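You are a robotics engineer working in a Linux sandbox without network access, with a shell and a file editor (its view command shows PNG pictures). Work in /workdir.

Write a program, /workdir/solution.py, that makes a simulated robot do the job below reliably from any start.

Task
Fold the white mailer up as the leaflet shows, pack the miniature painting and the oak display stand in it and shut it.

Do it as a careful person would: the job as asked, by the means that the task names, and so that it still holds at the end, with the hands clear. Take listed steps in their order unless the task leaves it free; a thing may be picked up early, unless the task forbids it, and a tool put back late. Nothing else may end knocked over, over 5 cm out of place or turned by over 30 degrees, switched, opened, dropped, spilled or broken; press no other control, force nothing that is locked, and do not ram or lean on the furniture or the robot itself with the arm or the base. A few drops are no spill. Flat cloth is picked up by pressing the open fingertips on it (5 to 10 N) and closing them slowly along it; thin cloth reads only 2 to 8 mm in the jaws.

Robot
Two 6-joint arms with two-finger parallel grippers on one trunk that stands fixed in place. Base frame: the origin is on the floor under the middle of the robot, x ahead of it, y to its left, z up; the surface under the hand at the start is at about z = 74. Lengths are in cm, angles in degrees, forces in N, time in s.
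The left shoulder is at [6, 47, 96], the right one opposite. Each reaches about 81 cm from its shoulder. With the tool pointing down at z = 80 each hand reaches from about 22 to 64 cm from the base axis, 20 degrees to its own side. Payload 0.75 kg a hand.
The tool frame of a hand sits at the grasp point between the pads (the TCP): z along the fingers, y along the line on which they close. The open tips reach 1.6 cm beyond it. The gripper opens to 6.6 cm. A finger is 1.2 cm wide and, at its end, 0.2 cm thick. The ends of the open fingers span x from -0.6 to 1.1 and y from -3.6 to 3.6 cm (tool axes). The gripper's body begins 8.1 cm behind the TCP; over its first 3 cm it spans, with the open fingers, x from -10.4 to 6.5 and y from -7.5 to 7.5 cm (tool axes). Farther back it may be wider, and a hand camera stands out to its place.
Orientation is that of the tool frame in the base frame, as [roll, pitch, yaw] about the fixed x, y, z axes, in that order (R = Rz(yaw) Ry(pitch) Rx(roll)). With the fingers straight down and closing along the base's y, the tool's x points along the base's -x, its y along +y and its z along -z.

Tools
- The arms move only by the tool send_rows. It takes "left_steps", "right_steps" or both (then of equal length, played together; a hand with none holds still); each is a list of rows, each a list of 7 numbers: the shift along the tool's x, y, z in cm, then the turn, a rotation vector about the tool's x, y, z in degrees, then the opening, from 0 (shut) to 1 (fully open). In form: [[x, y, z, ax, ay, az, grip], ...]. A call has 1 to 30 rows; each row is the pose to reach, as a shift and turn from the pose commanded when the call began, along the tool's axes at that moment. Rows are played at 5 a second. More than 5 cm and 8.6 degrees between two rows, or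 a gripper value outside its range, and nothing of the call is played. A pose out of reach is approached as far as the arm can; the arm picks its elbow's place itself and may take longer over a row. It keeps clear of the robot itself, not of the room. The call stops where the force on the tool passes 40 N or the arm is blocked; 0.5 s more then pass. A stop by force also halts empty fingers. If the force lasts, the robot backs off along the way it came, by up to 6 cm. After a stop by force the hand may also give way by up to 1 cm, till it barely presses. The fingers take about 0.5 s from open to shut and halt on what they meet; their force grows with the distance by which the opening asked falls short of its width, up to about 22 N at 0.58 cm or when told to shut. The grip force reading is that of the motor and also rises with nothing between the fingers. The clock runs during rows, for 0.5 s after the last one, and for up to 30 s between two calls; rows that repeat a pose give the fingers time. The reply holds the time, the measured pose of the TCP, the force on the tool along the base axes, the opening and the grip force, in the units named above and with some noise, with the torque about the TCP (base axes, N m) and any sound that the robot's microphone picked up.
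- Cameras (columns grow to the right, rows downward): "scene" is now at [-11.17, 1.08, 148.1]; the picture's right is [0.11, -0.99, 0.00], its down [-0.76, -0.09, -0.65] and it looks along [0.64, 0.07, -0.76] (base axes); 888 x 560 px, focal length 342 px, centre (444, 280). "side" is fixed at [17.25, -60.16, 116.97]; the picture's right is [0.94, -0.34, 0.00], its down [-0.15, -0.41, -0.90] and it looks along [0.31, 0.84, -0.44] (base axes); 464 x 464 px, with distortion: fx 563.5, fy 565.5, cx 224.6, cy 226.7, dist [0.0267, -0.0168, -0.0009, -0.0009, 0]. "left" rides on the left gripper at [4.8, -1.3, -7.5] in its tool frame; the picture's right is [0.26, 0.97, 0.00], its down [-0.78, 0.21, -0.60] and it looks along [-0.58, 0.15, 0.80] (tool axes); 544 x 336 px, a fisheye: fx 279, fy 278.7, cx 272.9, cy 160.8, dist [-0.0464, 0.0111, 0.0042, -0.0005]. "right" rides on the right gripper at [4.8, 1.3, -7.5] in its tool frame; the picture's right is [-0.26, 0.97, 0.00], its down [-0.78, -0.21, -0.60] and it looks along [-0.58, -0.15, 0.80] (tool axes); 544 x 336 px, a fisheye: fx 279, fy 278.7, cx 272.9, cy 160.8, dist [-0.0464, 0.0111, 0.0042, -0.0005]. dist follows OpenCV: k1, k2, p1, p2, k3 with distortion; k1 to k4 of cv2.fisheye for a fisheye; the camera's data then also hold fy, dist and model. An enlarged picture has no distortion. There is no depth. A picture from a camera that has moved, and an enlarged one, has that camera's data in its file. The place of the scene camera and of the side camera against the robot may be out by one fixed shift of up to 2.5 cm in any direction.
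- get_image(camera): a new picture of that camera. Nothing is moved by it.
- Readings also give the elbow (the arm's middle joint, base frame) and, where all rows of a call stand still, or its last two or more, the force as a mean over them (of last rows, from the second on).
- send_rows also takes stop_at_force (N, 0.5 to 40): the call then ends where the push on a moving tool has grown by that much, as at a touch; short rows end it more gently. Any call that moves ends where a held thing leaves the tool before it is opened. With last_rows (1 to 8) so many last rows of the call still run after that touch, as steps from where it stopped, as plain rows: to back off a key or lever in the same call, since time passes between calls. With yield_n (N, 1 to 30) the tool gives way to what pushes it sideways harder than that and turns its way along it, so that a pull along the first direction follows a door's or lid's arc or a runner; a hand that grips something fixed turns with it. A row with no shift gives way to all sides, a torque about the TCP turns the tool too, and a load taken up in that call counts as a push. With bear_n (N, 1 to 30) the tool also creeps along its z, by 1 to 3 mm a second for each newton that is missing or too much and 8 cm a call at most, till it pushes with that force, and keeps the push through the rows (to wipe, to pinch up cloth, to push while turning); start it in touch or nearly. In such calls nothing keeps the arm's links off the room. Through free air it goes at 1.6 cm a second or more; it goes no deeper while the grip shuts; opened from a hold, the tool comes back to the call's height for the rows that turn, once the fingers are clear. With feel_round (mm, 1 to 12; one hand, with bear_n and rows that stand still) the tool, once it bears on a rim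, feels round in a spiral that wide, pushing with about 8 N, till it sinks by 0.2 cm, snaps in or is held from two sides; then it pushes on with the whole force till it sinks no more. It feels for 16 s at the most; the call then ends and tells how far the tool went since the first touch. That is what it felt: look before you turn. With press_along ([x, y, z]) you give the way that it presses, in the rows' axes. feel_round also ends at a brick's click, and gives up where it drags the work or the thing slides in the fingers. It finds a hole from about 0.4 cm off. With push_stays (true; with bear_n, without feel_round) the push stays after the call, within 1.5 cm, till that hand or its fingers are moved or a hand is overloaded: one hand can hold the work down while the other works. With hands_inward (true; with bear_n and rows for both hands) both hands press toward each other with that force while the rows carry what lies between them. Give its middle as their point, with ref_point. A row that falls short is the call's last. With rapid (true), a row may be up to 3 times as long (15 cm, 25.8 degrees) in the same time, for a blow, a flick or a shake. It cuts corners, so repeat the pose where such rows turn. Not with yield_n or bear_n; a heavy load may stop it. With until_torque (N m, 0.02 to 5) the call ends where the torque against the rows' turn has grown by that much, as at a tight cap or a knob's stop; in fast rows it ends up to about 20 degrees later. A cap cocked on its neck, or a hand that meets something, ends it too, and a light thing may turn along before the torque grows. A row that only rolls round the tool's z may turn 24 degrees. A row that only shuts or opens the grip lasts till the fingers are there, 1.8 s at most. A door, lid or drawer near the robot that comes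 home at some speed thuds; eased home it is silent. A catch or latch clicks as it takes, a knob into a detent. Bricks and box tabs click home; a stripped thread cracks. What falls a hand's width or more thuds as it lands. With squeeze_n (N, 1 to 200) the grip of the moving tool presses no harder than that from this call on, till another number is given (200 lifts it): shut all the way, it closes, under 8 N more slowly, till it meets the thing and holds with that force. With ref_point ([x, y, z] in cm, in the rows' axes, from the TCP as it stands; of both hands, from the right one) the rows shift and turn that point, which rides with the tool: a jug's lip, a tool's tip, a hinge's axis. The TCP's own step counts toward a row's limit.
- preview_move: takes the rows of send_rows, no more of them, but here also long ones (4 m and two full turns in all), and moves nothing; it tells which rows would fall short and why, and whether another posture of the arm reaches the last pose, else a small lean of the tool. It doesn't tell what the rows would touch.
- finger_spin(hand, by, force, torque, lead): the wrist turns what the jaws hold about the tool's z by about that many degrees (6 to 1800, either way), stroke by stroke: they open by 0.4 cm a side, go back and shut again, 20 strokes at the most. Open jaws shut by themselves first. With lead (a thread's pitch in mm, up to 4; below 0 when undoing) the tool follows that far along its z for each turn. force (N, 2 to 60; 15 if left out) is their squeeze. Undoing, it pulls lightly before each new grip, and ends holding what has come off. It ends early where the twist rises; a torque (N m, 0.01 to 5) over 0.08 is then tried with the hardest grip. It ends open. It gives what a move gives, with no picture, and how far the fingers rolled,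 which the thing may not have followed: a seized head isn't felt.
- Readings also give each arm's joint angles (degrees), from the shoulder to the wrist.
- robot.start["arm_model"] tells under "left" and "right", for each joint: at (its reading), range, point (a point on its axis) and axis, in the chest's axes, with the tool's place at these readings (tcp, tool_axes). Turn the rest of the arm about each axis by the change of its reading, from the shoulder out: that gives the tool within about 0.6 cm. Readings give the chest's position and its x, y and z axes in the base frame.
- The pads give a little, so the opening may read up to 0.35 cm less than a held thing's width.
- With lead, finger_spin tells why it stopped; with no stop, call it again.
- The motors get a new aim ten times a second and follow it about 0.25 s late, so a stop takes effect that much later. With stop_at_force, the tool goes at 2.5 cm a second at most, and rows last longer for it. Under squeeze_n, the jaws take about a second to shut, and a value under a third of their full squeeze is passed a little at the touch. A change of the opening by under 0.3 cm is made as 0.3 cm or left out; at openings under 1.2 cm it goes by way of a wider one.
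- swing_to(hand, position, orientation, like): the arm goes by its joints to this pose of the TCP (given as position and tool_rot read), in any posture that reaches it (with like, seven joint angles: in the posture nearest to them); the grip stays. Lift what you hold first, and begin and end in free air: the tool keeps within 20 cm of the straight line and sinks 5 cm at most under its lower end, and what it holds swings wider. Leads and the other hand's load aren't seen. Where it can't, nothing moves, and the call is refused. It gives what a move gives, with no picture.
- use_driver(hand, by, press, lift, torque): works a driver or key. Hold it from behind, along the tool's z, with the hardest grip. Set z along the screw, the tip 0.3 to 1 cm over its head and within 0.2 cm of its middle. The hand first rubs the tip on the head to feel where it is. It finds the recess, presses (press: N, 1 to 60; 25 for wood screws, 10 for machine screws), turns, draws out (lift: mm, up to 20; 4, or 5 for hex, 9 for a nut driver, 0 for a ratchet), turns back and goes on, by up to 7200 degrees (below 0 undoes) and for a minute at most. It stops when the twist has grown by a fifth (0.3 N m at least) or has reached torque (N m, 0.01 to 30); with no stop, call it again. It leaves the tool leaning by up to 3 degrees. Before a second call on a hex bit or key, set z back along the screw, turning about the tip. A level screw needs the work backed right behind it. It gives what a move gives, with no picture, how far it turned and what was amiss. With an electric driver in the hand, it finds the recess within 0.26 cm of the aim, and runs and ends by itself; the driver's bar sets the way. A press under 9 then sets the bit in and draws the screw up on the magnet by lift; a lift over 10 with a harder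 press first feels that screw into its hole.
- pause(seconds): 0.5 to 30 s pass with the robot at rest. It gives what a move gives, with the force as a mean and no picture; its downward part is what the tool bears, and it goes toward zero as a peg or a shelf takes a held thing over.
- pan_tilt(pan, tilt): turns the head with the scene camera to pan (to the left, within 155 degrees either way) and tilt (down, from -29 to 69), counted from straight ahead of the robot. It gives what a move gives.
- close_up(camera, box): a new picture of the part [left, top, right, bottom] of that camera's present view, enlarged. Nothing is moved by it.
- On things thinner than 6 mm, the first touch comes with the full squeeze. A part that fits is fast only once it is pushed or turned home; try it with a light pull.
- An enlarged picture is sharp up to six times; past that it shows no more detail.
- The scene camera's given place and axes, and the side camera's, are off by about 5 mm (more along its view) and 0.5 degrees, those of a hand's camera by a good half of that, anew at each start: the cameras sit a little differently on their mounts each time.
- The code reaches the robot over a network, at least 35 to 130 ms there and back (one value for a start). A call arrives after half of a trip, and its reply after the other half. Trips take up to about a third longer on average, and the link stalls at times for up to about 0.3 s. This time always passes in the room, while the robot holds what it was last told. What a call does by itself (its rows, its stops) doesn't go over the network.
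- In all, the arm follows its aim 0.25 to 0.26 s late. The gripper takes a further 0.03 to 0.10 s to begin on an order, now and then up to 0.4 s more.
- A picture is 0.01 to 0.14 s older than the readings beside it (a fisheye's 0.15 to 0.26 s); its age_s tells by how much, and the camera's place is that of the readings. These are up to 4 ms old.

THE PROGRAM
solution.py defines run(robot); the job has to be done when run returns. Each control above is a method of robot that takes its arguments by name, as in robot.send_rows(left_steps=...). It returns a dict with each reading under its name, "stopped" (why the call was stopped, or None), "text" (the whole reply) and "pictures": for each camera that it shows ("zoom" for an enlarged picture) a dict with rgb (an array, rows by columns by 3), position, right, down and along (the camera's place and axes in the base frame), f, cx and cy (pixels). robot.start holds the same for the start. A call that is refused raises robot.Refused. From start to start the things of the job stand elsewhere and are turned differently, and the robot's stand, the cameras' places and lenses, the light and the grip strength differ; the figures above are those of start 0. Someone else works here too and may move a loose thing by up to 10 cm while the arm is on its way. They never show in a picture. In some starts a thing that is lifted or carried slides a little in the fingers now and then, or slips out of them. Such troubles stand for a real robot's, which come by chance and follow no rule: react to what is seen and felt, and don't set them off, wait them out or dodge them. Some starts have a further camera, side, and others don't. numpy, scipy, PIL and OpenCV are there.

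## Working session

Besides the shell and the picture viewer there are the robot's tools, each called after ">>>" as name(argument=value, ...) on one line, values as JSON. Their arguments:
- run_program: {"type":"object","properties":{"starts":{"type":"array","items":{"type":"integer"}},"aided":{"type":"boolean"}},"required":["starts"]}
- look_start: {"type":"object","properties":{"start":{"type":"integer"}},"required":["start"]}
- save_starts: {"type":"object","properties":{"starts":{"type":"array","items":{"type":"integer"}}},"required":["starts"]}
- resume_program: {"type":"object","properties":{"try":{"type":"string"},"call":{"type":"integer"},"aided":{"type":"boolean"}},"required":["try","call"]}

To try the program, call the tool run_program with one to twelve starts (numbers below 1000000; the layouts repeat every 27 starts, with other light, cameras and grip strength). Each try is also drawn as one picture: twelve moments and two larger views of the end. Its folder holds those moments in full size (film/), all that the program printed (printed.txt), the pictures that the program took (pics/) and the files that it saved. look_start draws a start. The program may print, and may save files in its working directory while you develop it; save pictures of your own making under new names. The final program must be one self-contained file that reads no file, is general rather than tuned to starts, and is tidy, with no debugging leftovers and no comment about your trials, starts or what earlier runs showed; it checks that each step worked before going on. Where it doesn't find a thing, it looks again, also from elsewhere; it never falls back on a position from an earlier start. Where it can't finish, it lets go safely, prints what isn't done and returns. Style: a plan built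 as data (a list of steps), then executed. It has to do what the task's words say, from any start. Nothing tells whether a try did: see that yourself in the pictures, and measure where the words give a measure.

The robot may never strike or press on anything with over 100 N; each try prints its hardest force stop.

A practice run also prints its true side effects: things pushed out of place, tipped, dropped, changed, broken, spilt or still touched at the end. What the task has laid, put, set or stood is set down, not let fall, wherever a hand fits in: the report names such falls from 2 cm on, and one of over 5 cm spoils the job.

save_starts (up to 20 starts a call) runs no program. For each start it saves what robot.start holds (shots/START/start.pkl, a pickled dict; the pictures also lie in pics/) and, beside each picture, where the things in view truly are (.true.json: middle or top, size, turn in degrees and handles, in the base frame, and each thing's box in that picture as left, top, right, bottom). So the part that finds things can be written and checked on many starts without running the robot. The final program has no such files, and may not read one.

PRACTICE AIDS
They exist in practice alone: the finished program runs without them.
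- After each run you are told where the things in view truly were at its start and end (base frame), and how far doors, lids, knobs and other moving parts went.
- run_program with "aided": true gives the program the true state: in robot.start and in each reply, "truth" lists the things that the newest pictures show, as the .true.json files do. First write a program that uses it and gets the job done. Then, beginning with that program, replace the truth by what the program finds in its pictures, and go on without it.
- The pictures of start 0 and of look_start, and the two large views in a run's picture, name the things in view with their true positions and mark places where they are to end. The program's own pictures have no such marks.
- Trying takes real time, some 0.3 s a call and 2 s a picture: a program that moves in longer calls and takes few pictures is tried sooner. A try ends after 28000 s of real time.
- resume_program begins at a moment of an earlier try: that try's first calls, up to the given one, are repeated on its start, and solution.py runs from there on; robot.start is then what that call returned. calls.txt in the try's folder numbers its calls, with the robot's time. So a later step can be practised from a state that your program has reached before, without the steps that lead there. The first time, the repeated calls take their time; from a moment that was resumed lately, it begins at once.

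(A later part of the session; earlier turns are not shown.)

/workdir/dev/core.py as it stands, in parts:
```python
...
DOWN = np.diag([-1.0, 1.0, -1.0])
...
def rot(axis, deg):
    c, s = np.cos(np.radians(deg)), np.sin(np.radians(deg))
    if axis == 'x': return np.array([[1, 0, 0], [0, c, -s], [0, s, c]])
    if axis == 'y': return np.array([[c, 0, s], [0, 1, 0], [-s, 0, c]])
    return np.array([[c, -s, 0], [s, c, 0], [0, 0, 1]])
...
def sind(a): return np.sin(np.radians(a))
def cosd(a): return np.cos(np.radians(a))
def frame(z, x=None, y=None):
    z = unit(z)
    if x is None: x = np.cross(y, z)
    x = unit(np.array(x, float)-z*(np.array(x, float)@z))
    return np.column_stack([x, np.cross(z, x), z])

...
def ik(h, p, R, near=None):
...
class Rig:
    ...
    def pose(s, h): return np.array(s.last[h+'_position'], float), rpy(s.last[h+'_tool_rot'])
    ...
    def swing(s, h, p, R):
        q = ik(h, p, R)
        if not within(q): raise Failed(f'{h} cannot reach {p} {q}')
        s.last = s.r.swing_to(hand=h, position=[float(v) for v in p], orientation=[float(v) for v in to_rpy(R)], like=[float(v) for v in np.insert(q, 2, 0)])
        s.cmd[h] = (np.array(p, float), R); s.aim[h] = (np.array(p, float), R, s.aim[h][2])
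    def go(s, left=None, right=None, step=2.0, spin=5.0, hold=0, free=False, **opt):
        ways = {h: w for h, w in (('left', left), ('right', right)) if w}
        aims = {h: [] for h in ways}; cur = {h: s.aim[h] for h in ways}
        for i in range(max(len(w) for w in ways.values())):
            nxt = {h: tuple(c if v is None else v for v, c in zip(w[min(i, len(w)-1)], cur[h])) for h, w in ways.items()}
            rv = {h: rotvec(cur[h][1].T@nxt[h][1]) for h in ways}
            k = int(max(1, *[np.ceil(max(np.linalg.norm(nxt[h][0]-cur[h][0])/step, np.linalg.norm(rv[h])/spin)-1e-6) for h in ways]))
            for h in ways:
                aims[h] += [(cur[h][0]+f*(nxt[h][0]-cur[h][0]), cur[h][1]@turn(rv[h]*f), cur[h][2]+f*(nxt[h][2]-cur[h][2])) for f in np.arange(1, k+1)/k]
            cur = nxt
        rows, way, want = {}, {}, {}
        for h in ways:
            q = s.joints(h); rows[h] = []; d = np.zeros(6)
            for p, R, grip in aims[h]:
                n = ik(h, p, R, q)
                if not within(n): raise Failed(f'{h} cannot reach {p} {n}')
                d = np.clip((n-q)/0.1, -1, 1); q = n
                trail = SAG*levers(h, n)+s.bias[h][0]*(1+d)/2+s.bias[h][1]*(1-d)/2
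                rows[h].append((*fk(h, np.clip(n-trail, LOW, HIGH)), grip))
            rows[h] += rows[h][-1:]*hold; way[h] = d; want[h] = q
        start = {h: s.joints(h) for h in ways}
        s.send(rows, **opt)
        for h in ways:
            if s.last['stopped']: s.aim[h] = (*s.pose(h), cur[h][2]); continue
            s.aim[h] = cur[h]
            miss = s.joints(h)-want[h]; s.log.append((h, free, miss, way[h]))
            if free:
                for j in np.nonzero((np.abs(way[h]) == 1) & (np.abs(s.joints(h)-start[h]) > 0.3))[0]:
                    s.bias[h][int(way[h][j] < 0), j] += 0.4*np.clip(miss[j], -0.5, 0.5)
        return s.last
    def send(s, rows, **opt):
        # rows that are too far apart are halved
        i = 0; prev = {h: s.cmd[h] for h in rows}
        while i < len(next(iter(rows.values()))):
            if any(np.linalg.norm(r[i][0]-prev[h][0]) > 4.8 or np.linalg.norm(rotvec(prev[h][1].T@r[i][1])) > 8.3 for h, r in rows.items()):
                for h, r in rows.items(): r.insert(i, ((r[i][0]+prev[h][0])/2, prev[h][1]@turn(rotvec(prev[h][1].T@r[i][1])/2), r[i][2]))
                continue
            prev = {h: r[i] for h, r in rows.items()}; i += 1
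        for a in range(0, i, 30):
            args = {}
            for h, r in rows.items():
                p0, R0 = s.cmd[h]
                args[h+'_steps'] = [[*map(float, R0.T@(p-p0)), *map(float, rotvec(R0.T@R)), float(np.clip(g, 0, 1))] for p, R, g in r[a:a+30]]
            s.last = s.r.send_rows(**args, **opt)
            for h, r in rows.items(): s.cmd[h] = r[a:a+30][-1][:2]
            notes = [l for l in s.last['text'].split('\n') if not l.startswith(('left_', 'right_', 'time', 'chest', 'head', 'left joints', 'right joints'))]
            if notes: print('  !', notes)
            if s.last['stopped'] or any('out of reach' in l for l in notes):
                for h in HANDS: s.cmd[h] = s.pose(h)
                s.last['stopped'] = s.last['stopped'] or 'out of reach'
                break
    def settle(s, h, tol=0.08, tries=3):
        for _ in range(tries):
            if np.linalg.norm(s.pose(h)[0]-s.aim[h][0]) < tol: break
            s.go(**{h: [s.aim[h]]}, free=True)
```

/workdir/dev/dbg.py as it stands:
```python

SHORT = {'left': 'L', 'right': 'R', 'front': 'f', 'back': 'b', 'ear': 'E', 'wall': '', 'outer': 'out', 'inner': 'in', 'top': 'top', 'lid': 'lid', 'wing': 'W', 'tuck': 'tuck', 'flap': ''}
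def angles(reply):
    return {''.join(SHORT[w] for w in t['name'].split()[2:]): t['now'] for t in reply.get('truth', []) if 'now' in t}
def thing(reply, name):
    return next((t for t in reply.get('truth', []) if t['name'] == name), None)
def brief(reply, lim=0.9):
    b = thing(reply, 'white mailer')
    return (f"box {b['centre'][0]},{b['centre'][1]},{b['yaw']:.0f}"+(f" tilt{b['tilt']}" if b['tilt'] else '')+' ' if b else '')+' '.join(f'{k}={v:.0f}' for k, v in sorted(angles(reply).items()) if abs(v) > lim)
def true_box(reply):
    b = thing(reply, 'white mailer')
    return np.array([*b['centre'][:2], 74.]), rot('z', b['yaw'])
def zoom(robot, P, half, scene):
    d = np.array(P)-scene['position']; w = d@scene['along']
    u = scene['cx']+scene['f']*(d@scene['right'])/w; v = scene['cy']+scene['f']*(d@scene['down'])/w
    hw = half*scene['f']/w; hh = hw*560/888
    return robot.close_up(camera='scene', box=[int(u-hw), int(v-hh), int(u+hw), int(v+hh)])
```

View /workdir/start0/pics/000_scene.png

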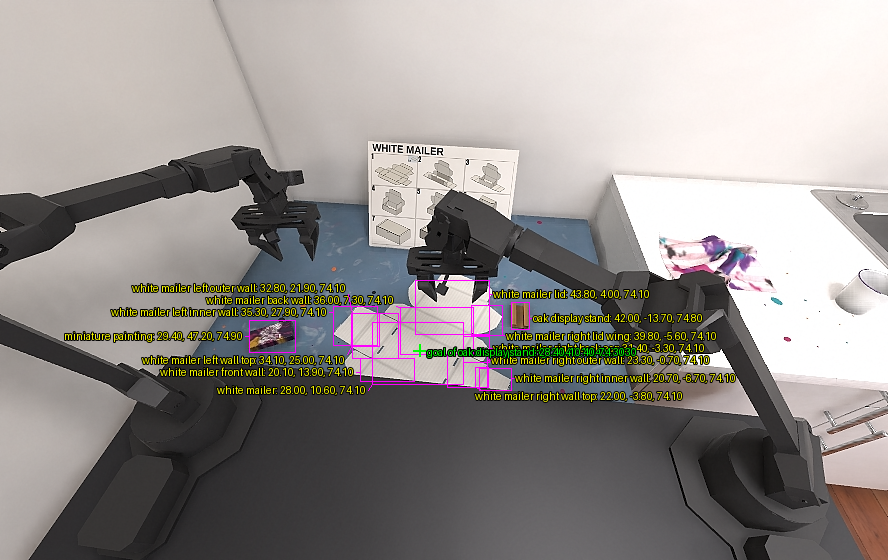

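```bash
cd /workdir && python - <<'E'
import re
s=open('dev/core.py').read()
s=s.replace("def go(s, left=None, right=None, step=2.0, spin=5.0, hold=0, free=False, **opt):","def go(s, left=None, right=None, step=2.0, spin=5.0, hold=0, free=False, lead=1.0, **opt):")
s=s.replace("d = np.clip((n-q)/0.1, -1, 1); q = n","d = lead*np.clip((n-q)/0.1, -1, 1); q = n")
s=s.replace("'left joints', 'right joints'))]","'left joints', 'right joints')) and 'stops so far' not in l]")
open('dev/core.py','w').write(s)
E
cat > dev/e3.py <<'E'
def run(robot):
    g = Rig(robot); scene = robot.start['pictures']['scene']
    C, B = true_box(robot.start)
    def tcp(tip, R, off=0.): return C+B@np.array(tip, float)-R@np.array([0.25, off, 1.6])
    def tipof(h, off=0.):
        p, R = g.pose(h); return B.T@(p+R@np.array([0.25, off, 1.6])-C)
    Rr = B@frame([-0.5, 0.0, -1], x=[-1, 0, 0])
    p = tcp([7, 1, 6], Rr); g.swing('right', p, Rr)
    g.go(right=[(tcp([7, 1, 1], Rr), Rr, 0)], free=True); print('R', tipof('right'))
    g.go(right=[(tcp([7, 1, -1.0], Rr), Rr, 0)], step=0.5); print('R', tipof('right'), g.last['right_contact_force'])
    def RL(deg): return B@frame([0, sind(min(deg, 20)), -cosd(min(deg, 20))], x=[1, 0, 0])
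    Rl = RL(8); sg = (1 if Rl[2, 1] < 0 else -1); off = 3.3*sg
    X = -5
    p = tcp([X, -13, 5], Rl, off)
    g.swing('left', p, Rl); robot.get_image(camera='scene')
    C, B = true_box(g.last)
    g.go(left=[(tcp([X, -11.9, 1], Rl, off), Rl, 1)], free=True); g.settle('left'); print('above', tipof('left', off))
    g.go(left=[(tcp([X, -11.9, -0.1], Rl, off), Rl, 1)], step=0.3); print('down', tipof('left', off), g.last['left_contact_force'])
    g.go(left=[(tcp([X, -11.9, -0.2], Rl, off), Rl, 1)], lead=0); print('ease', tipof('left', off), g.last['left_contact_force'])
    robot.get_image(camera='left')
    z0 = tipof('left', off)[2]
    for gr in (0.9, 0.8, 0.7):
        g.go(left=[(None, None, gr)], lead=0, hold=1); off = sg*g.last['left_finger_gap']/2
        print('close', g.last['left_finger_gap'], g.last['left_gripper_force'], tipof('left', off), g.last['left_contact_force'], brief(g.last))
    robot.get_image(camera='left')
    zoom(robot, C+B@[X, -9, 2], 8, scene)
    def arc(phi, r, deg):
        R = RL(deg); a = np.radians(phi)
        return (tcp([X, -5.65-r*np.cos(a), z0+r*np.sin(a)], R, off), R, 0.7)
    def rep(tag):
        t = tipof('left', off); print(tag, t, 'r %.2f phi %.0f' % (np.hypot(t[1]+5.65, t[2]-.15), np.degrees(np.arctan2(t[2]-.15, -t[1]-5.65))), g.last['left_contact_force'], brief(g.last))
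    for a in ((10, 5.3, 8), (20, 5.3, 8), (30, 5.3, 8), (40, 5.3, 8), (50, 5.4, 8), (60, 5.4, 8), (70, 5.5, 8), (80, 5.5, 8), (90, 5.5, 8)):
        g.go(left=[arc(*a)], step=0.5); rep(a)
        if a[0] in (10, 30, 60, 90): zoom(robot, C+B@[X, -9, 2], 8, scene); robot.get_image(camera='left')
    g.go(left=[arc(90, 9, 8)]); rep('off')
    zoom(robot, C+B@[-5, -9, 2], 16, scene)
    for i in range(2):
        print(brief(robot.pause(seconds=5)))
E
cat dev/core.py dev/dbg.py dev/e3.py > solution.py
```

```text
(no output)
```

>>> run_program(starts=[4], aided=true)

```text
start 4: the program ran to its end; ended at 40 s after 36 calls; force stops 0; side effects: mailer is still touched; picture: runs/013_start4/film.png
truly, at the start (base frame, cm): white mailer middle [36.2, 12.9, 74.1], turned -126.0 degrees; miniature painting middle [35.5, 42.6, 74.9], turned -35.0 degrees; white mailer inside top [36.5, 12.7, 74.3], turned -126.0 degrees; oak display stand middle [43.8, -13.6, 74.8], turned -30.0 degrees; white mailer right wall top middle [27.1, 0.2, 74.1], turned to 0.0 degrees (shut 90.0, open 0.0); white mailer right outer wall middle [29.0, 2.9, 74.1], turned to -0.0 degrees (shut 90.0, open 0.0); white mailer right inner wall middle [25.2, -2.4, 74.1], turned to 0.0 degrees (shut 90.0, open 0.0); white mailer right back ear middle [36.4, -1.4, 74.1], turned to 0.0 degrees (shut 90.0, open 0.0); white mailer right front ear middle [22.6, 8.5, 74.1], turned to -0.0 degrees (shut 90.0, open 0.0); white mailer right lid wing middle [44.1, -5.5, 74.1], turned to 0.0 degrees (shut 90.0, open 0.0); white mailer back wall middle [43.2, 7.9, 74.1], turned to -0.0 degrees (shut 90.0, open 0.0); white mailer front wall middle [29.2, 17.9, 74.1], turned to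 0.0 degrees (shut 90.0, open 0.0); white mailer lid middle [50.1, 3.0, 74.1], turned to -0.0 degrees (shut 90.0, open 0.0); white mailer left front ear middle [36.0, 27.2, 74.1], turned to -0.0 degrees (shut 90.0, open 0.0); white mailer left inner wall middle [47.2, 28.2, 74.1], turned to 0.0 degrees (shut 90.0, open 0.0); white mailer left wall top middle [45.3, 25.6, 74.1], turned to 0.0 degrees (shut 90.0, open 0.0)
truly, at the end (base frame, cm): white mailer middle [37.0, 13.4, 74.1], turned -129.0 degrees; miniature painting middle [35.5, 42.6, 74.9], turned -35.0 degrees; white mailer inside top [37.4, 13.1, 74.3], turned -129.0 degrees; oak display stand middle [43.8, -13.6, 74.8], turned -30.0 degrees; white mailer right outer wall middle [29.4, 3.8, 74.2], turned to 0.0 degrees (shut 90.0, open 0.0); white mailer right wall top middle [27.3, 1.2, 74.2], turned to -0.0 degrees (shut 90.0, open 0.0); white mailer right back ear middle [36.5, -0.9, 74.2], turned to 0.0 degrees (shut 90.0, open 0.0); white mailer right front ear middle [23.3, 9.7, 74.2], turned to 0.0 degrees (shut 90.0, open 0.0); white mailer right inner wall middle [25.3, -1.3, 74.2], turned to -0.0 degrees (shut 90.0, open 0.0); white mailer back wall middle [43.8, 8.0, 74.1], turned to 0.0 degrees (shut 90.0, open 0.0); white mailer front wall middle [30.3, 18.7, 74.2], turned to 0.0 degrees (shut 90.0, open 0.0); white mailer left front ear middle [37.6, 27.6, 74.2], turned to 0.0 degrees (shut 90.0, open 0.0); white mailer left outer wall middle [44.7, 23.0, 74.2], turned to 0.0 degrees (shut 90.0, open 0.0); white mailer left wall top middle [46.8, 25.6, 74.2], turned to -0.0 degrees (shut 90.0, open 0.0); white mailer right lid wing middle [44.0, -5.4, 74.2], turned to 0.0 degrees (shut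 90.0, open 0.0); white mailer left back ear middle [50.8, 17.1, 74.2], turned to 0.0 degrees (shut 90.0, open 0.0)
truly, parts that move: white mailer right wall top turns from 90 (shut) to 0 (open) degrees: 0 at the start, 0 to 0 on the way, -0 at the end; white mailer right outer wall turns from 90 (shut) to 0 (open) degrees: -0 at the start, -0 to -0 on the way, 0 at the end; white mailer right inner wall turns from 90 (shut) to 0 (open) degrees: 0 at the start, 0 to 0 on the way, -0 at the end; white mailer right back ear turns from 90 (shut) to 0 (open) degrees: 0 at the start, 0 to 0 on the way, 0 at the end; white mailer right front ear turns from 90 (shut) to 0 (open) degrees: -0 at the start, -0 to -0 on the way, 0 at the end; white mailer right lid wing turns from 90 (shut) to 0 (open) degrees: 0 at the start, 0 to 0 on the way, 0 at the end; white mailer back wall turns from 90 (shut) to 0 (open) degrees: -0 at the start, -0 to -0 on the way, 0 at the end; white mailer front wall turns from 90 (shut) to 0 (open) degrees: 0 at the start, 0 to 0 on the way, 0 at the end
R [6.87 1.   1.29]
R [6.22 0.96 0.34] [-7.3, -16.7, 14.7]
above [ -5.02 -11.88   1.02]
down [ -4.96 -11.96   0.05] [-4.8, 6.4, 16.2]
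ease [ -4.95 -11.96   0.05] [-0.7, 2.7, 12.8]
close 5.94 1.2 [ -4.85 -11.54   0.08] [-5.1, 3.6, 7.1] box 36.6,13.5,-126 
close 5.26 0.3 [ -4.97 -11.18   0.08] [-1.0, 1.6, 4.2] box 36.9,13.4,-127 
close 4.7 1.0 [ -4.94 -10.91   0.11] [-5.5, 4.9, 3.9] box 37.0,13.3,-128 
(10, 5.3, 8) [ -4.97 -10.89   0.89] r 5.29 phi 8 [-2.4, 1.1, -9.4] box 37.0,13.3,-129 
(20, 5.3, 8) [ -4.96 -10.57   1.82] r 5.20 phi 19 [-3.2, 0.4, -9.8] box 37.0,13.3,-129 
(30, 5.3, 8) [ -4.97 -10.25   2.59] r 5.21 phi 28 [-2.2, 0.4, -9.7] box 37.0,13.3,-129 
(40, 5.3, 8) [-4.98 -9.69  3.42] r 5.20 phi 39 [-2.8, 0.5, -10.4] box 37.0,13.3,-129 
(50, 5.4, 8) [-5.06 -9.03  4.18] r 5.26 phi 50 [-2.2, -0.3, -9.2] box 37.0,13.3,-129 
(60, 5.4, 8) [-5.07 -8.34  4.72] r 5.30 phi 60 [-9.3, 7.8, 2.2] box 37.0,13.4,-129 
(70, 5.5, 8) [-5.02 -7.56  5.15] r 5.35 phi 69 [-9.2, 8.1, 1.8] box 37.0,13.4,-129 
(80, 5.5, 8) [-5.12 -6.69  5.25] r 5.21 phi 79 [-10.3, 8.4, 1.4] box 37.0,13.4,-129 
(90, 5.5, 8) [-5.07 -5.66  5.42] r 5.27 phi 90 [-9.7, 8.8, 2.3] box 37.0,13.4,-129 
off [-5.12 -5.69  9.15] r 9.00 phi 90 [-1.4, 0.6, -8.9] box 37.0,13.4,-129 
box 37.0,13.4,-129 
box 37.0,13.4,-129
```

```bash
cd /workdir && sed -i 's/tcp(\[7, 1, /tcp([5, 3.5, /g; s/    X = -5/    X = 4.2/; s/Rr = B@frame(\[-0.5, 0.0, -1\], x=\[-1, 0, 0\])/Rr = B@frame([-0.5, -0.3, -1], x=[-1, 0, 0])/' dev/e3.py && cat dev/core.py dev/dbg.py dev/e3.py > solution.py && python - <<'E'
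exec(open('/workdir/dev/core.py').read())
C=np.array([36.2,12.9,74]);B=rot('z',-126)
Rr = B@frame([-0.5, -0.3, -1], x=[-1, 0, 0])
print(ik('right',C+B@[5,3.5,1.5],Rr))
Rl=B@frame([0, sind(8), -cosd(8)], x=[1, 0, 0])
print(ik('left',C+B@[4.2,-9,1.5],Rl))
E
```

```text
[ 56.29  53.02  70.35  26.81  32.41 166.39]
[ 59.23  26.6  119.38  -6.98  26.84 119.27]
```

>>> run_program(starts=[4], aided=true)

```text
start 4: the program ran to its end; ended at 40 s after 37 calls; force stops 0; side effects: mailer is still touched; picture: runs/014_start4/film.png
truly, at the start (base frame, cm): white mailer middle [36.2, 12.9, 74.1], turned -126.0 degrees; miniature painting middle [35.5, 42.6, 74.9], turned -35.0 degrees; white mailer inside top [36.5, 12.7, 74.3], turned -126.0 degrees; oak display stand middle [43.8, -13.6, 74.8], turned -30.0 degrees; white mailer right wall top middle [27.1, 0.2, 74.1], turned to 0.0 degrees (shut 90.0, open 0.0); white mailer right outer wall middle [29.0, 2.9, 74.1], turned to -0.0 degrees (shut 90.0, open 0.0); white mailer right inner wall middle [25.2, -2.4, 74.1], turned to 0.0 degrees (shut 90.0, open 0.0); white mailer right back ear middle [36.4, -1.4, 74.1], turned to 0.0 degrees (shut 90.0, open 0.0); white mailer right front ear middle [22.6, 8.5, 74.1], turned to -0.0 degrees (shut 90.0, open 0.0); white mailer right lid wing middle [44.1, -5.5, 74.1], turned to 0.0 degrees (shut 90.0, open 0.0); white mailer back wall middle [43.2, 7.9, 74.1], turned to -0.0 degrees (shut 90.0, open 0.0); white mailer front wall middle [29.2, 17.9, 74.1], turned to 0.0 degrees (shut 90.0, open 0.0); white mailer lid middle [50.1, 3.0, 74.1], turned to -0.0 degrees (shut 90.0, open 0.0); white mailer left front ear middle [36.0, 27.2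, 74.1], turned to -0.0 degrees (shut 90.0, open 0.0); white mailer left inner wall middle [47.2, 28.2, 74.1], turned to 0.0 degrees (shut 90.0, open 0.0); white mailer left wall top middle [45.3, 25.6, 74.1], turned to 0.0 degrees (shut 90.0, open 0.0)
truly, at the end (base frame, cm): white mailer middle [37.1, 13.5, 74.1], turned -125.0 degrees; miniature painting middle [35.5, 42.6, 74.9], turned -35.0 degrees; white mailer inside top [37.4, 13.2, 74.3], turned -125.0 degrees; oak display stand middle [43.8, -13.6, 74.8], turned -30.0 degrees; white mailer right outer wall middle [29.9, 3.4, 74.2], turned to 0.0 degrees (shut 90.0, open 0.0); white mailer right back ear middle [37.3, -0.8, 74.2], turned to 0.0 degrees (shut 90.0, open 0.0); white mailer back wall middle [44.1, 8.5, 74.1], turned to 0.0 degrees (shut 90.0, open 0.0); white mailer right wall top middle [28.0, 0.8, 74.2], turned to -0.0 degrees (shut 90.0, open 0.0); white mailer front wall middle [30.1, 18.4, 74.2], turned to 0.0 degrees (shut 90.0, open 0.0); white mailer right front ear middle [23.5, 9.0, 74.2], turned to 0.0 degrees (shut 90.0, open 0.0); white mailer right inner wall middle [26.2, -1.9, 74.2], turned to -0.0 degrees (shut 90.0, open 0.0); white mailer right lid wing middle [45.0, -4.9, 74.2], turned to 0.0 degrees (shut 90.0, open 0.0); white mailer lid middle [51.0, 3.6, 74.1], turned to -0.0 degrees (shut 90.0, open 0.0); white mailer left back ear middle [50.6, 18.0, 74.2], turned to 0.0 degrees (shut 90.0, open 0.0); white mailer left outer wall middle [44.2, 23.5, 74.2], turned to 0.0 degrees (shut 90.0, open 0.0); white mailer left front ear middle [36.8, 27.7, 74.2], turned to 0.0 degrees (shut 90.0, open 0.0)
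truly, parts that move: white mailer right wall top turns from 90 (shut) to 0 (open) degrees: 0 at the start, 0 to 0 on the way, -0 at the end; white mailer right outer wall turns from 90 (shut) to 0 (open) degrees: -0 at the start, -0 to -0 on the way, 0 at the end; white mailer right inner wall turns from 90 (shut) to 0 (open) degrees: 0 at the start, 0 to 0 on the way, -0 at the end; white mailer right back ear turns from 90 (shut) to 0 (open) degrees: 0 at the start, 0 to 0 on the way, 0 at the end; white mailer right front ear turns from 90 (shut) to 0 (open) degrees: -0 at the start, -0 to -0 on the way, 0 at the end; white mailer right lid wing turns from 90 (shut) to 0 (open) degrees: 0 at the start, 0 to 0 on the way, 0 at the end; white mailer back wall turns from 90 (shut) to 0 (open) degrees: -0 at the start, -0 to -0 on the way, 0 at the end; white mailer front wall turns from 90 (shut) to 0 (open) degrees: 0 at the start, 0 to 0 on the way, 0 at the end
R [4.85 3.46 1.38]
R [4.24 3.51 0.52] [-10.3, -16.1, 15.5]
above [  4.23 -11.88   0.99]
down [  4.17 -11.87   0.06] [-3.3, 3.2, 13.9]
ease [  4.23 -11.81   0.07] [-2.8, 5.4, 4.1]
close 5.96 1.9 [  4.25 -11.39   0.12] [-2.9, 4.2, 5.6] box 36.7,13.6,-126 
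close 5.33 1.7 [  4.25 -11.18   0.12] [-3.0, 3.6, 5.5] box 36.9,13.5,-125 
close 4.7 2.0 [  4.25 -10.97   0.11] [-5.1, 6.9, 3.3] box 37.0,13.4,-125 
(10, 5.3, 8) [  4.23 -10.91   0.83] r 5.31 phi 7 [-0.7, 0.7, -9.5] box 37.0,13.4,-125 
(20, 5.3, 8) [  4.29 -10.69   1.73] r 5.28 phi 17 [-2.1, 0.7, -8.9] box 37.0,13.4,-125 
(30, 5.3, 8) [  4.24 -10.3    2.64] r 5.28 phi 28 [-2.5, 1.2, -10.2] box 37.0,13.4,-125 
(40, 5.3, 8) [ 4.15 -9.7   3.44] r 5.22 phi 39 [-1.9, 1.5, -9.0] box 37.0,13.4,-125 
(50, 5.4, 8) [ 4.17 -9.1   4.21] r 5.33 phi 50 [-1.4, 1.5, -9.2] box 37.0,13.4,-125 
(60, 5.4, 8) [ 4.29 -8.36  4.76] r 5.35 phi 60 [-8.2, 10.5, 1.7] box 37.0,13.4,-125 
(70, 5.5, 8) [ 4.14 -7.62  4.97] r 5.21 phi 68 [-8.1, 10.4, 1.7] box 37.1,13.4,-125 
(80, 5.5, 8) [ 4.21 -6.66  5.32] r 5.27 phi 79 [-8.5, 10.9, 2.5] box 37.1,13.4,-125 
(90, 5.5, 8) [ 4.21 -5.78  5.58] r 5.43 phi 89 [-8.7, 11.1, 1.6] box 37.1,13.4,-125 
off [ 4.28 -5.64  9.12] r 8.97 phi 90 [-0.7, 0.8, -9.0] box 37.1,13.5,-125 
box 37.1,13.5,-125 
box 37.1,13.5,-125
```

```bash
cd /workdir && ls runs/014_start4/pics | grep png | tr '\n' ' '; cat dev/sheet.py; python dev/sheet.py 014 left 2 700 0:4
```

```text
000_left.png 000_right.png 000_scene.png 000_side.png 006_scene.png 013_left.png 017_left.png 018_zoom.png 021_zoom.png 022_left.png 025_zoom.png 026_left.png 031_zoom.png 032_left.png 036_zoom.png 037_left.png 039_zoom.png """sheet.py RUN [pattern] [cols] [width] [slice] : contact sheet of a run's pictures -> tmp/a.png"""
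import sys, glob, cv2, numpy as np, os
run=glob.glob(f'/workdir/runs/{int(sys.argv[1]):03d}_*')[0]
pat=sys.argv[2] if len(sys.argv)>2 else 'zoom'
cols=int(sys.argv[3]) if len(sys.argv)>3 else 3
w=int(sys.argv[4]) if len(sys.argv)>4 else 500
fs=sorted(glob.glob(run+'/film/*.png')) if pat=='film' else sorted(f for p in pat.split(',') for f in glob.glob(f'{run}/pics/*{p}*.png') if not os.path.basename(f).startswith('000'))
if len(sys.argv)>5:
    fs=eval('fs['+sys.argv[5]+']') if ':' in sys.argv[5] else [fs[int(i)] for i in sys.argv[5].split(',')]
ims=[]
for f in fs:
    im=cv2.resize(cv2.imread(f),(w,int(w*560/888)),interpolation=cv2.INTER_AREA)
    cv2.putText(im,os.path.basename(f)[:-4],(3,14),0,0.5,(0,0,255),1); ims.append(im)
while len(ims)%cols: ims.append(np.zeros_like(ims[0]))
cv2.imwrite('/workdir/tmp/a.png',np.vstack([np.hstack(ims[i:i+cols]) for i in range(0,len(ims),cols)]))
print(len(fs))
4
```

View /workdir/tmp/a.png

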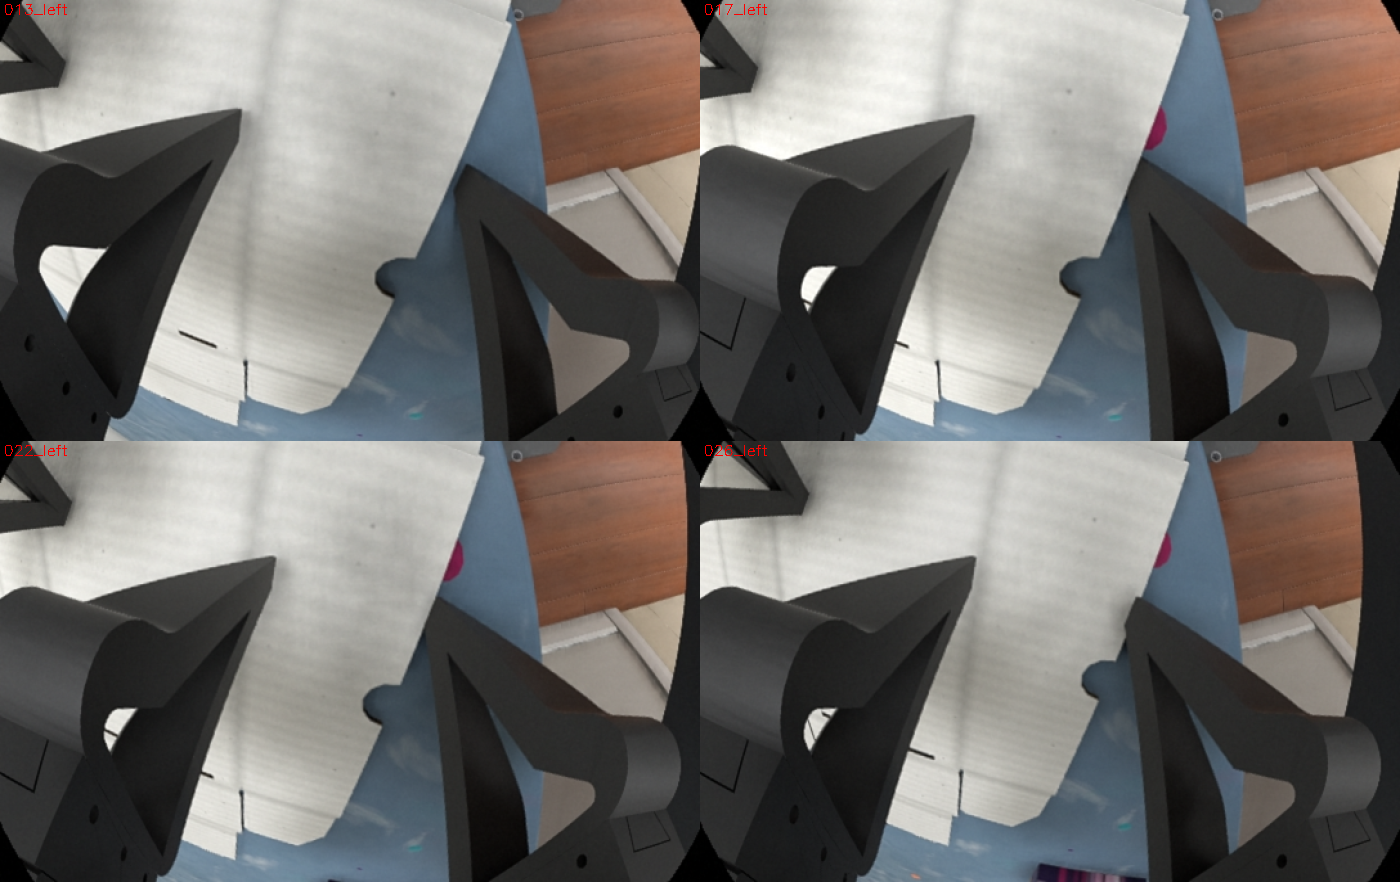

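```bash
cd /workdir
cat > dev/e4.py <<'E'
def run(robot):
    g = Rig(robot); scene = robot.start['pictures']['scene']
    C, B = true_box(robot.start)
    h = 'left'
    def tcp(tip, R, off=0.): return C+B@np.array(tip, float)-R@np.array([0.25, off, 1.6])
    def tipof(off=0.):
        p, R = g.pose(h); return B.T@(p+R@np.array([0.25, off, 1.6])-C)
    def RL(deg): return B@frame([0, sind(deg), -cosd(deg)], x=[1, 0, 0])
    def roll(): z = B.T@g.pose(h)[1][:, 2]; return np.degrees(np.arctan2(z[1], -z[2]))
    sg = (1 if (B.T@RL(0))[1, 1] < 0 else -1)     # sign of tool y of the outer finger A
    X = -5
    g.swing('right', np.array([30, -15, 98.]), DOWN)
    R = RL(8); g.swing(h, tcp([X, -8, 5], R), R); robot.get_image(camera='scene'); robot.get_image(camera=h)
    zs = []
    for a, off in ((8, 3.4*sg), (-8, -3.4*sg)):
        R = RL(a); Y = -7-np.sign(a)*3.4
        g.go(left=[(tcp([X, Y, 1.2], R, off), R, 1)], free=True)
        g.go(left=[(tcp([X, Y, 0.1], R, off), R, 1)], step=0.3); zs.append(tipof(off)[2]); print('touch', tipof(off), roll(), g.last['left_contact_force'])
        g.go(left=[(tcp([X, Y, 1.5], R, off), R, 1)], free=True)
    err = np.degrees((zs[0]-zs[1])/6.8); print('roll err', err)
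    robot.get_image(camera='scene'); C, B = true_box(g.last)
    R = RL(2.9-err); offB = -3.3*sg; YB = -5.3
    g.go(left=[(tcp([X, YB, 1.2], R, offB), R, 1)], free=True); g.settle(h)
    g.go(left=[(tcp([X, YB, -0.1], R, offB), R, 1)], step=0.3)
    def rep(tag):
        w = g.last['left_finger_gap']/2*sg
        print(tag, 'A', tipof(w), 'B', tipof(-w), 'roll %.1f' % roll(), g.last['left_finger_gap'], g.last['left_gripper_force'], g.last['left_contact_force'], brief(g.last))
    rep('down'); robot.get_image(camera=h)
    gr = 5.9/6.6
    g.go(left=[(None, None, gr)], lead=0, hold=1); rep('close'); robot.get_image(camera=h)
    offB = -3.05*sg; YB = -5.5
    for a in (-5, -15, -30, -45):
        R = RL(a-err); g.go(left=[(tcp([X, YB, -0.2], R, offB), R, gr)], spin=3); rep(a); robot.get_image(camera=h)
    zoom(robot, C+B@[X, -9, 2], 10, scene)
    g.go(left=[(None, None, 1)], lead=0, hold=1); rep('open')
    g.go(left=[(tcp([X, YB, 5], R, offB), R, 1)]); rep('up')
    zoom(robot, C+B@[-5, -9, 2], 16, scene)
    for i in range(2):
        print(brief(robot.pause(seconds=5)))
E
cat dev/core.py dev/dbg.py dev/e4.py > solution.py
```

```text
(no output)
```

>>> run_program(starts=[4], aided=true)

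```text
start 4: the program ran to its end; ended at 38 s after 32 calls; force stops 0; side effects: none; picture: runs/015_start4/film.png
truly, at the start (base frame, cm): white mailer middle [36.2, 12.9, 74.1], turned -126.0 degrees; miniature painting middle [35.5, 42.6, 74.9], turned -35.0 degrees; white mailer inside top [36.5, 12.7, 74.3], turned -126.0 degrees; oak display stand middle [43.8, -13.6, 74.8], turned -30.0 degrees; white mailer right wall top middle [27.1, 0.2, 74.1], turned to 0.0 degrees (shut 90.0, open 0.0); white mailer right outer wall middle [29.0, 2.9, 74.1], turned to -0.0 degrees (shut 90.0, open 0.0); white mailer right inner wall middle [25.2, -2.4, 74.1], turned to 0.0 degrees (shut 90.0, open 0.0); white mailer right back ear middle [36.4, -1.4, 74.1], turned to 0.0 degrees (shut 90.0, open 0.0); white mailer right front ear middle [22.6, 8.5, 74.1], turned to -0.0 degrees (shut 90.0, open 0.0); white mailer right lid wing middle [44.1, -5.5, 74.1], turned to 0.0 degrees (shut 90.0, open 0.0); white mailer back wall middle [43.2, 7.9, 74.1], turned to -0.0 degrees (shut 90.0, open 0.0); white mailer front wall middle [29.2, 17.9, 74.1], turned to 0.0 degrees (shut 90.0, open 0.0); white mailer lid middle [50.1, 3.0, 74.1], turned to -0.0 degrees (shut 90.0, open 0.0); white mailer left front ear middle [36.0, 27.2, 74.1], turned to -0.0 degrees (shut 90.0, open 0.0); white mailer left inner wall middle [47.2, 28.2, 74.1], turned to 0.0 degrees (shut 90.0, open 0.0); white mailer left wall top middle [45.3, 25.6, 74.1], turned to 0.0 degrees (shut 90.0, open 0.0)
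truly, at the end (base frame, cm): white mailer middle [36.2, 12.8, 74.2], turned -126.0 degrees; miniature painting middle [35.5, 42.6, 74.9], turned -35.0 degrees; white mailer inside top [36.5, 12.6, 74.3], turned -126.0 degrees; oak display stand middle [43.8, -13.6, 74.8], turned -30.0 degrees; white mailer front wall middle [29.2, 17.8, 74.2], turned to 1.0 degrees (shut 90.0, open 0.0); white mailer left front ear middle [36.0, 27.1, 74.2], turned to -0.1 degrees (shut 90.0, open 0.0); white mailer left outer wall middle [43.3, 22.8, 74.2], turned to 0.3 degrees (shut 90.0, open 0.0); white mailer left wall top middle [45.2, 25.5, 74.2], turned to -0.3 degrees (shut 90.0, open 0.0); white mailer left inner wall middle [47.1, 28.1, 74.2], turned to -0.2 degrees (shut 90.0, open 0.0); white mailer back wall middle [43.2, 7.8, 74.1], turned to 0.0 degrees (shut 90.0, open 0.0); white mailer left back ear middle [49.7, 17.2, 74.2], turned to 0.1 degrees (shut 90.0, open 0.0); white mailer right front ear middle [22.6, 8.5, 74.3], turned to 1.2 degrees (shut 90.0, open 0.0); white mailer right outer wall middle [29.0, 2.9, 74.2], turned to 0.6 degrees (shut 90.0, open 0.0); white mailer right wall top middle [27.1, 0.2, 74.2], turned to 1.2 degrees (shut 90.0, open 0.0); white mailer right back ear middle [36.3, -1.4, 74.2], turned to 1.1 degrees (shut 90.0, open 0.0); white mailer lid middle [50.0, 2.9, 74.2], turned to 0.2 degrees (shut 90.0, open 0.0)
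truly, parts that move: white mailer right wall top turns from 90 (shut) to 0 (open) degrees: 0 at the start, 0 to 1.2 on the way, 1.2 at the end; white mailer right outer wall turns from 90 (shut) to 0 (open) degrees: -0 at the start, -0 to 0.6 on the way, 0.6 at the end; white mailer right inner wall turns from 90 (shut) to 0 (open) degrees: 0 at the start, 0 to 0 on the way, -0 at the end; white mailer right back ear turns from 90 (shut) to 0 (open) degrees: 0 at the start, 0 to 1.1 on the way, 1.1 at the end; white mailer right front ear turns from 90 (shut) to 0 (open) degrees: -0 at the start, -0 to 1.2 on the way, 1.2 at the end; white mailer right lid wing turns from 90 (shut) to 0 (open) degrees: 0 at the start, 0 to 0 on the way, 0 at the end; white mailer back wall turns from 90 (shut) to 0 (open) degrees: -0 at the start, -0 to -0 on the way, 0 at the end; white mailer front wall turns from 90 (shut) to 0 (open) degrees: 0 at the start, 0 to 1.2 on the way, 1 at the end
touch [ -5.13 -10.42   0.33] 7.899988119535678 [-5.0, 5.1, 15.9]
touch [-4.93 -3.42  0.33] -7.800171318269526 [-1.5, 0.4, 9.8]
roll err -0.05002052962991806
down A [ -4.96 -11.95   0.05] B [-4.95 -5.37  0.38] roll 2.9 6.59 0.3 [-4.6, 3.7, 23.5] box 36.2,12.9,-126 
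close A [ -4.97 -11.92   0.05] B [-4.97 -5.75  0.32] roll 2.5 6.17 6.7 [-4.8, 3.1, 14.4] box 36.2,13.0,-126 
-5 A [ -4.97 -11.13   0.75] B [-4.97 -5.32  0.32] roll -4.2 5.82 0.0 [-11.6, 9.5, 13.8] box 36.4,12.6,-126 f=1
-15 A [ -5.05 -10.96   1.78] B [-5.07 -5.33  0.36] roll -14.2 5.81 0.1 [-9.9, 9.1, 15.3] box 36.4,12.6,-126 f=1
-30 A [ -5.17 -10.41   3.22] B [-5.2  -5.29  0.38] roll -29.0 5.85 0.0 [-8.2, 9.3, 10.3] box 36.4,12.6,-126 f=1
-45 A [-5.18 -9.4   4.5 ] B [-5.22 -5.23  0.43] roll -44.3 5.82 0.0 [-9.3, 11.0, 11.9] box 36.4,12.6,-126 f=1
open A [-5.19 -9.67  4.95] B [-5.22 -5.17  0.42] roll -45.2 6.38 0.1 [-0.7, 3.2, 9.4] box 36.5,12.6,-126 f=1
up A [ -5.08 -10.03   9.55] B [-5.04 -5.4   4.86] roll -45.3 6.59 0.0 [12.3, -8.8, -7.2] box 36.2,12.8,-126 RbE=1 RfE=1 Rtop=1 f=1
box 36.2,12.8,-126 RbE=1 RfE=1 Rtop=1 f=1
box 36.2,12.8,-126 RbE=1 RfE=1 Rtop=1 f=1
```

```bash
cd /workdir && python dev/sheet.py 015 left,zoom 3 520 1:
```

```text
8
```

View /workdir/tmp/a.png

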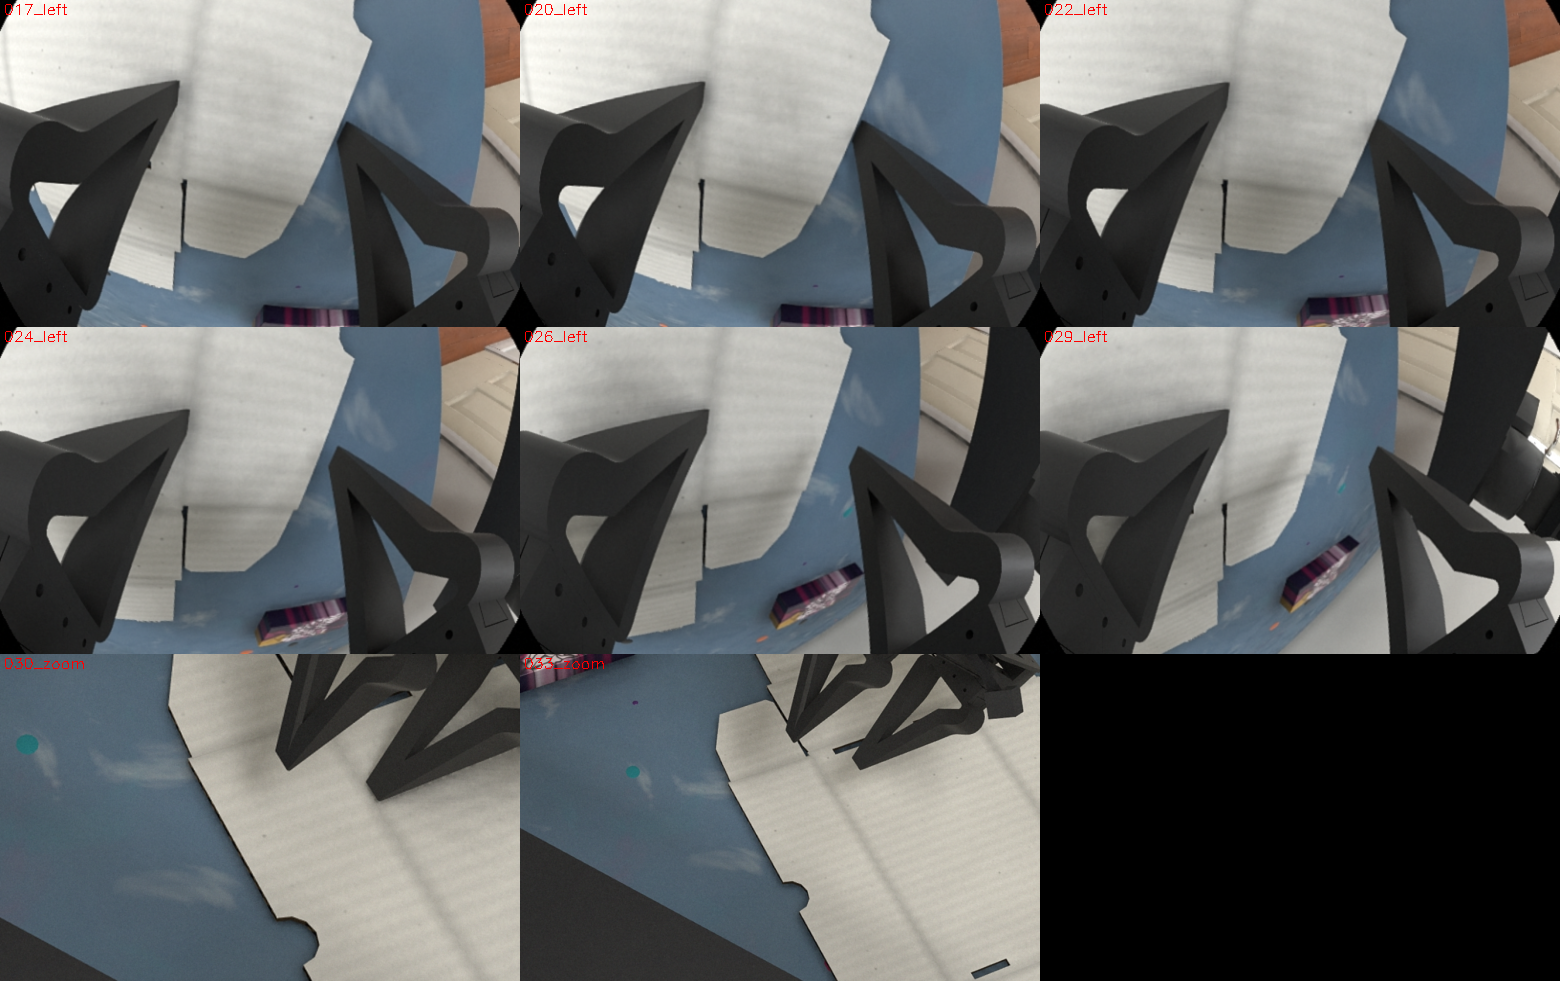

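```bash
cd /workdir && cat > dev/e4.py <<'E'
def run(robot):
    g = Rig(robot); scene = robot.start['pictures']['scene']
    C, B = true_box(robot.start)
    h = 'left'
    def tcp(tip, R, off=0.): return C+B@np.array(tip, float)-R@np.array([0.25, off, 1.6])
    def tipof(off=0.):
        p, R = g.pose(h); return B.T@(p+R@np.array([0.25, off, 1.6])-C)
    def RL(deg): return B@frame([0, sind(deg), -cosd(deg)], x=[1, 0, 0])
    def roll(): z = B.T@g.pose(h)[1][:, 2]; return np.degrees(np.arctan2(z[1], -z[2]))
    sg = (1 if (B.T@RL(0))[1, 1] < 0 else -1)     # sign of tool y of the outer finger A
    X = -5
    g.swing('right', np.array([30, -15, 98.]), DOWN)
    R = RL(3); g.swing(h, tcp([X, -8, 5], R), R); robot.get_image(camera='scene')
    R = RL(2.5); offB = -3.3*sg; YB = -5.2
    g.go(left=[(tcp([X, YB, 1.2], R, offB), R, 1)], free=True); g.settle(h)
    g.go(left=[(tcp([X, YB, -0.1], R, offB), R, 1)], step=0.3)
    def rep(tag):
        w = g.last['left_finger_gap']/2*sg
        print(tag, 'A', tipof(w), 'B', tipof(-w), 'roll %.1f' % roll(), g.last['left_finger_gap'], g.last['left_gripper_force'], g.last['left_contact_force'], brief(g.last))
    rep('down')
    gr = 0
    g.go(left=[(None, None, gr)], lead=0, hold=1, squeeze_n=6); rep('close'); robot.get_image(camera=h)
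    offB = -3.1*sg; YB = -5.3
    for a in (1.5, 0.5, -1, -5, -15, -30, -45):
        R = RL(a); g.go(left=[(tcp([X, YB, -0.2], R, offB), R, gr)], spin=3); rep(a)
        if a < 0: robot.get_image(camera=h)
        if g.last['left_finger_gap'] < 4: break
    zoom(robot, C+B@[X, -9, 2], 10, scene)
    g.go(left=[(None, None, 1)], lead=0, hold=1); rep('open')
    g.go(left=[(tcp([X, YB, 5], R, offB), R, 1)]); rep('up')
    zoom(robot, C+B@[-5, -9, 2], 16, scene)
    for i in range(2):
        print(brief(robot.pause(seconds=5)))
E
cat dev/core.py dev/dbg.py dev/e4.py > solution.py
```

```text
(no output)
```

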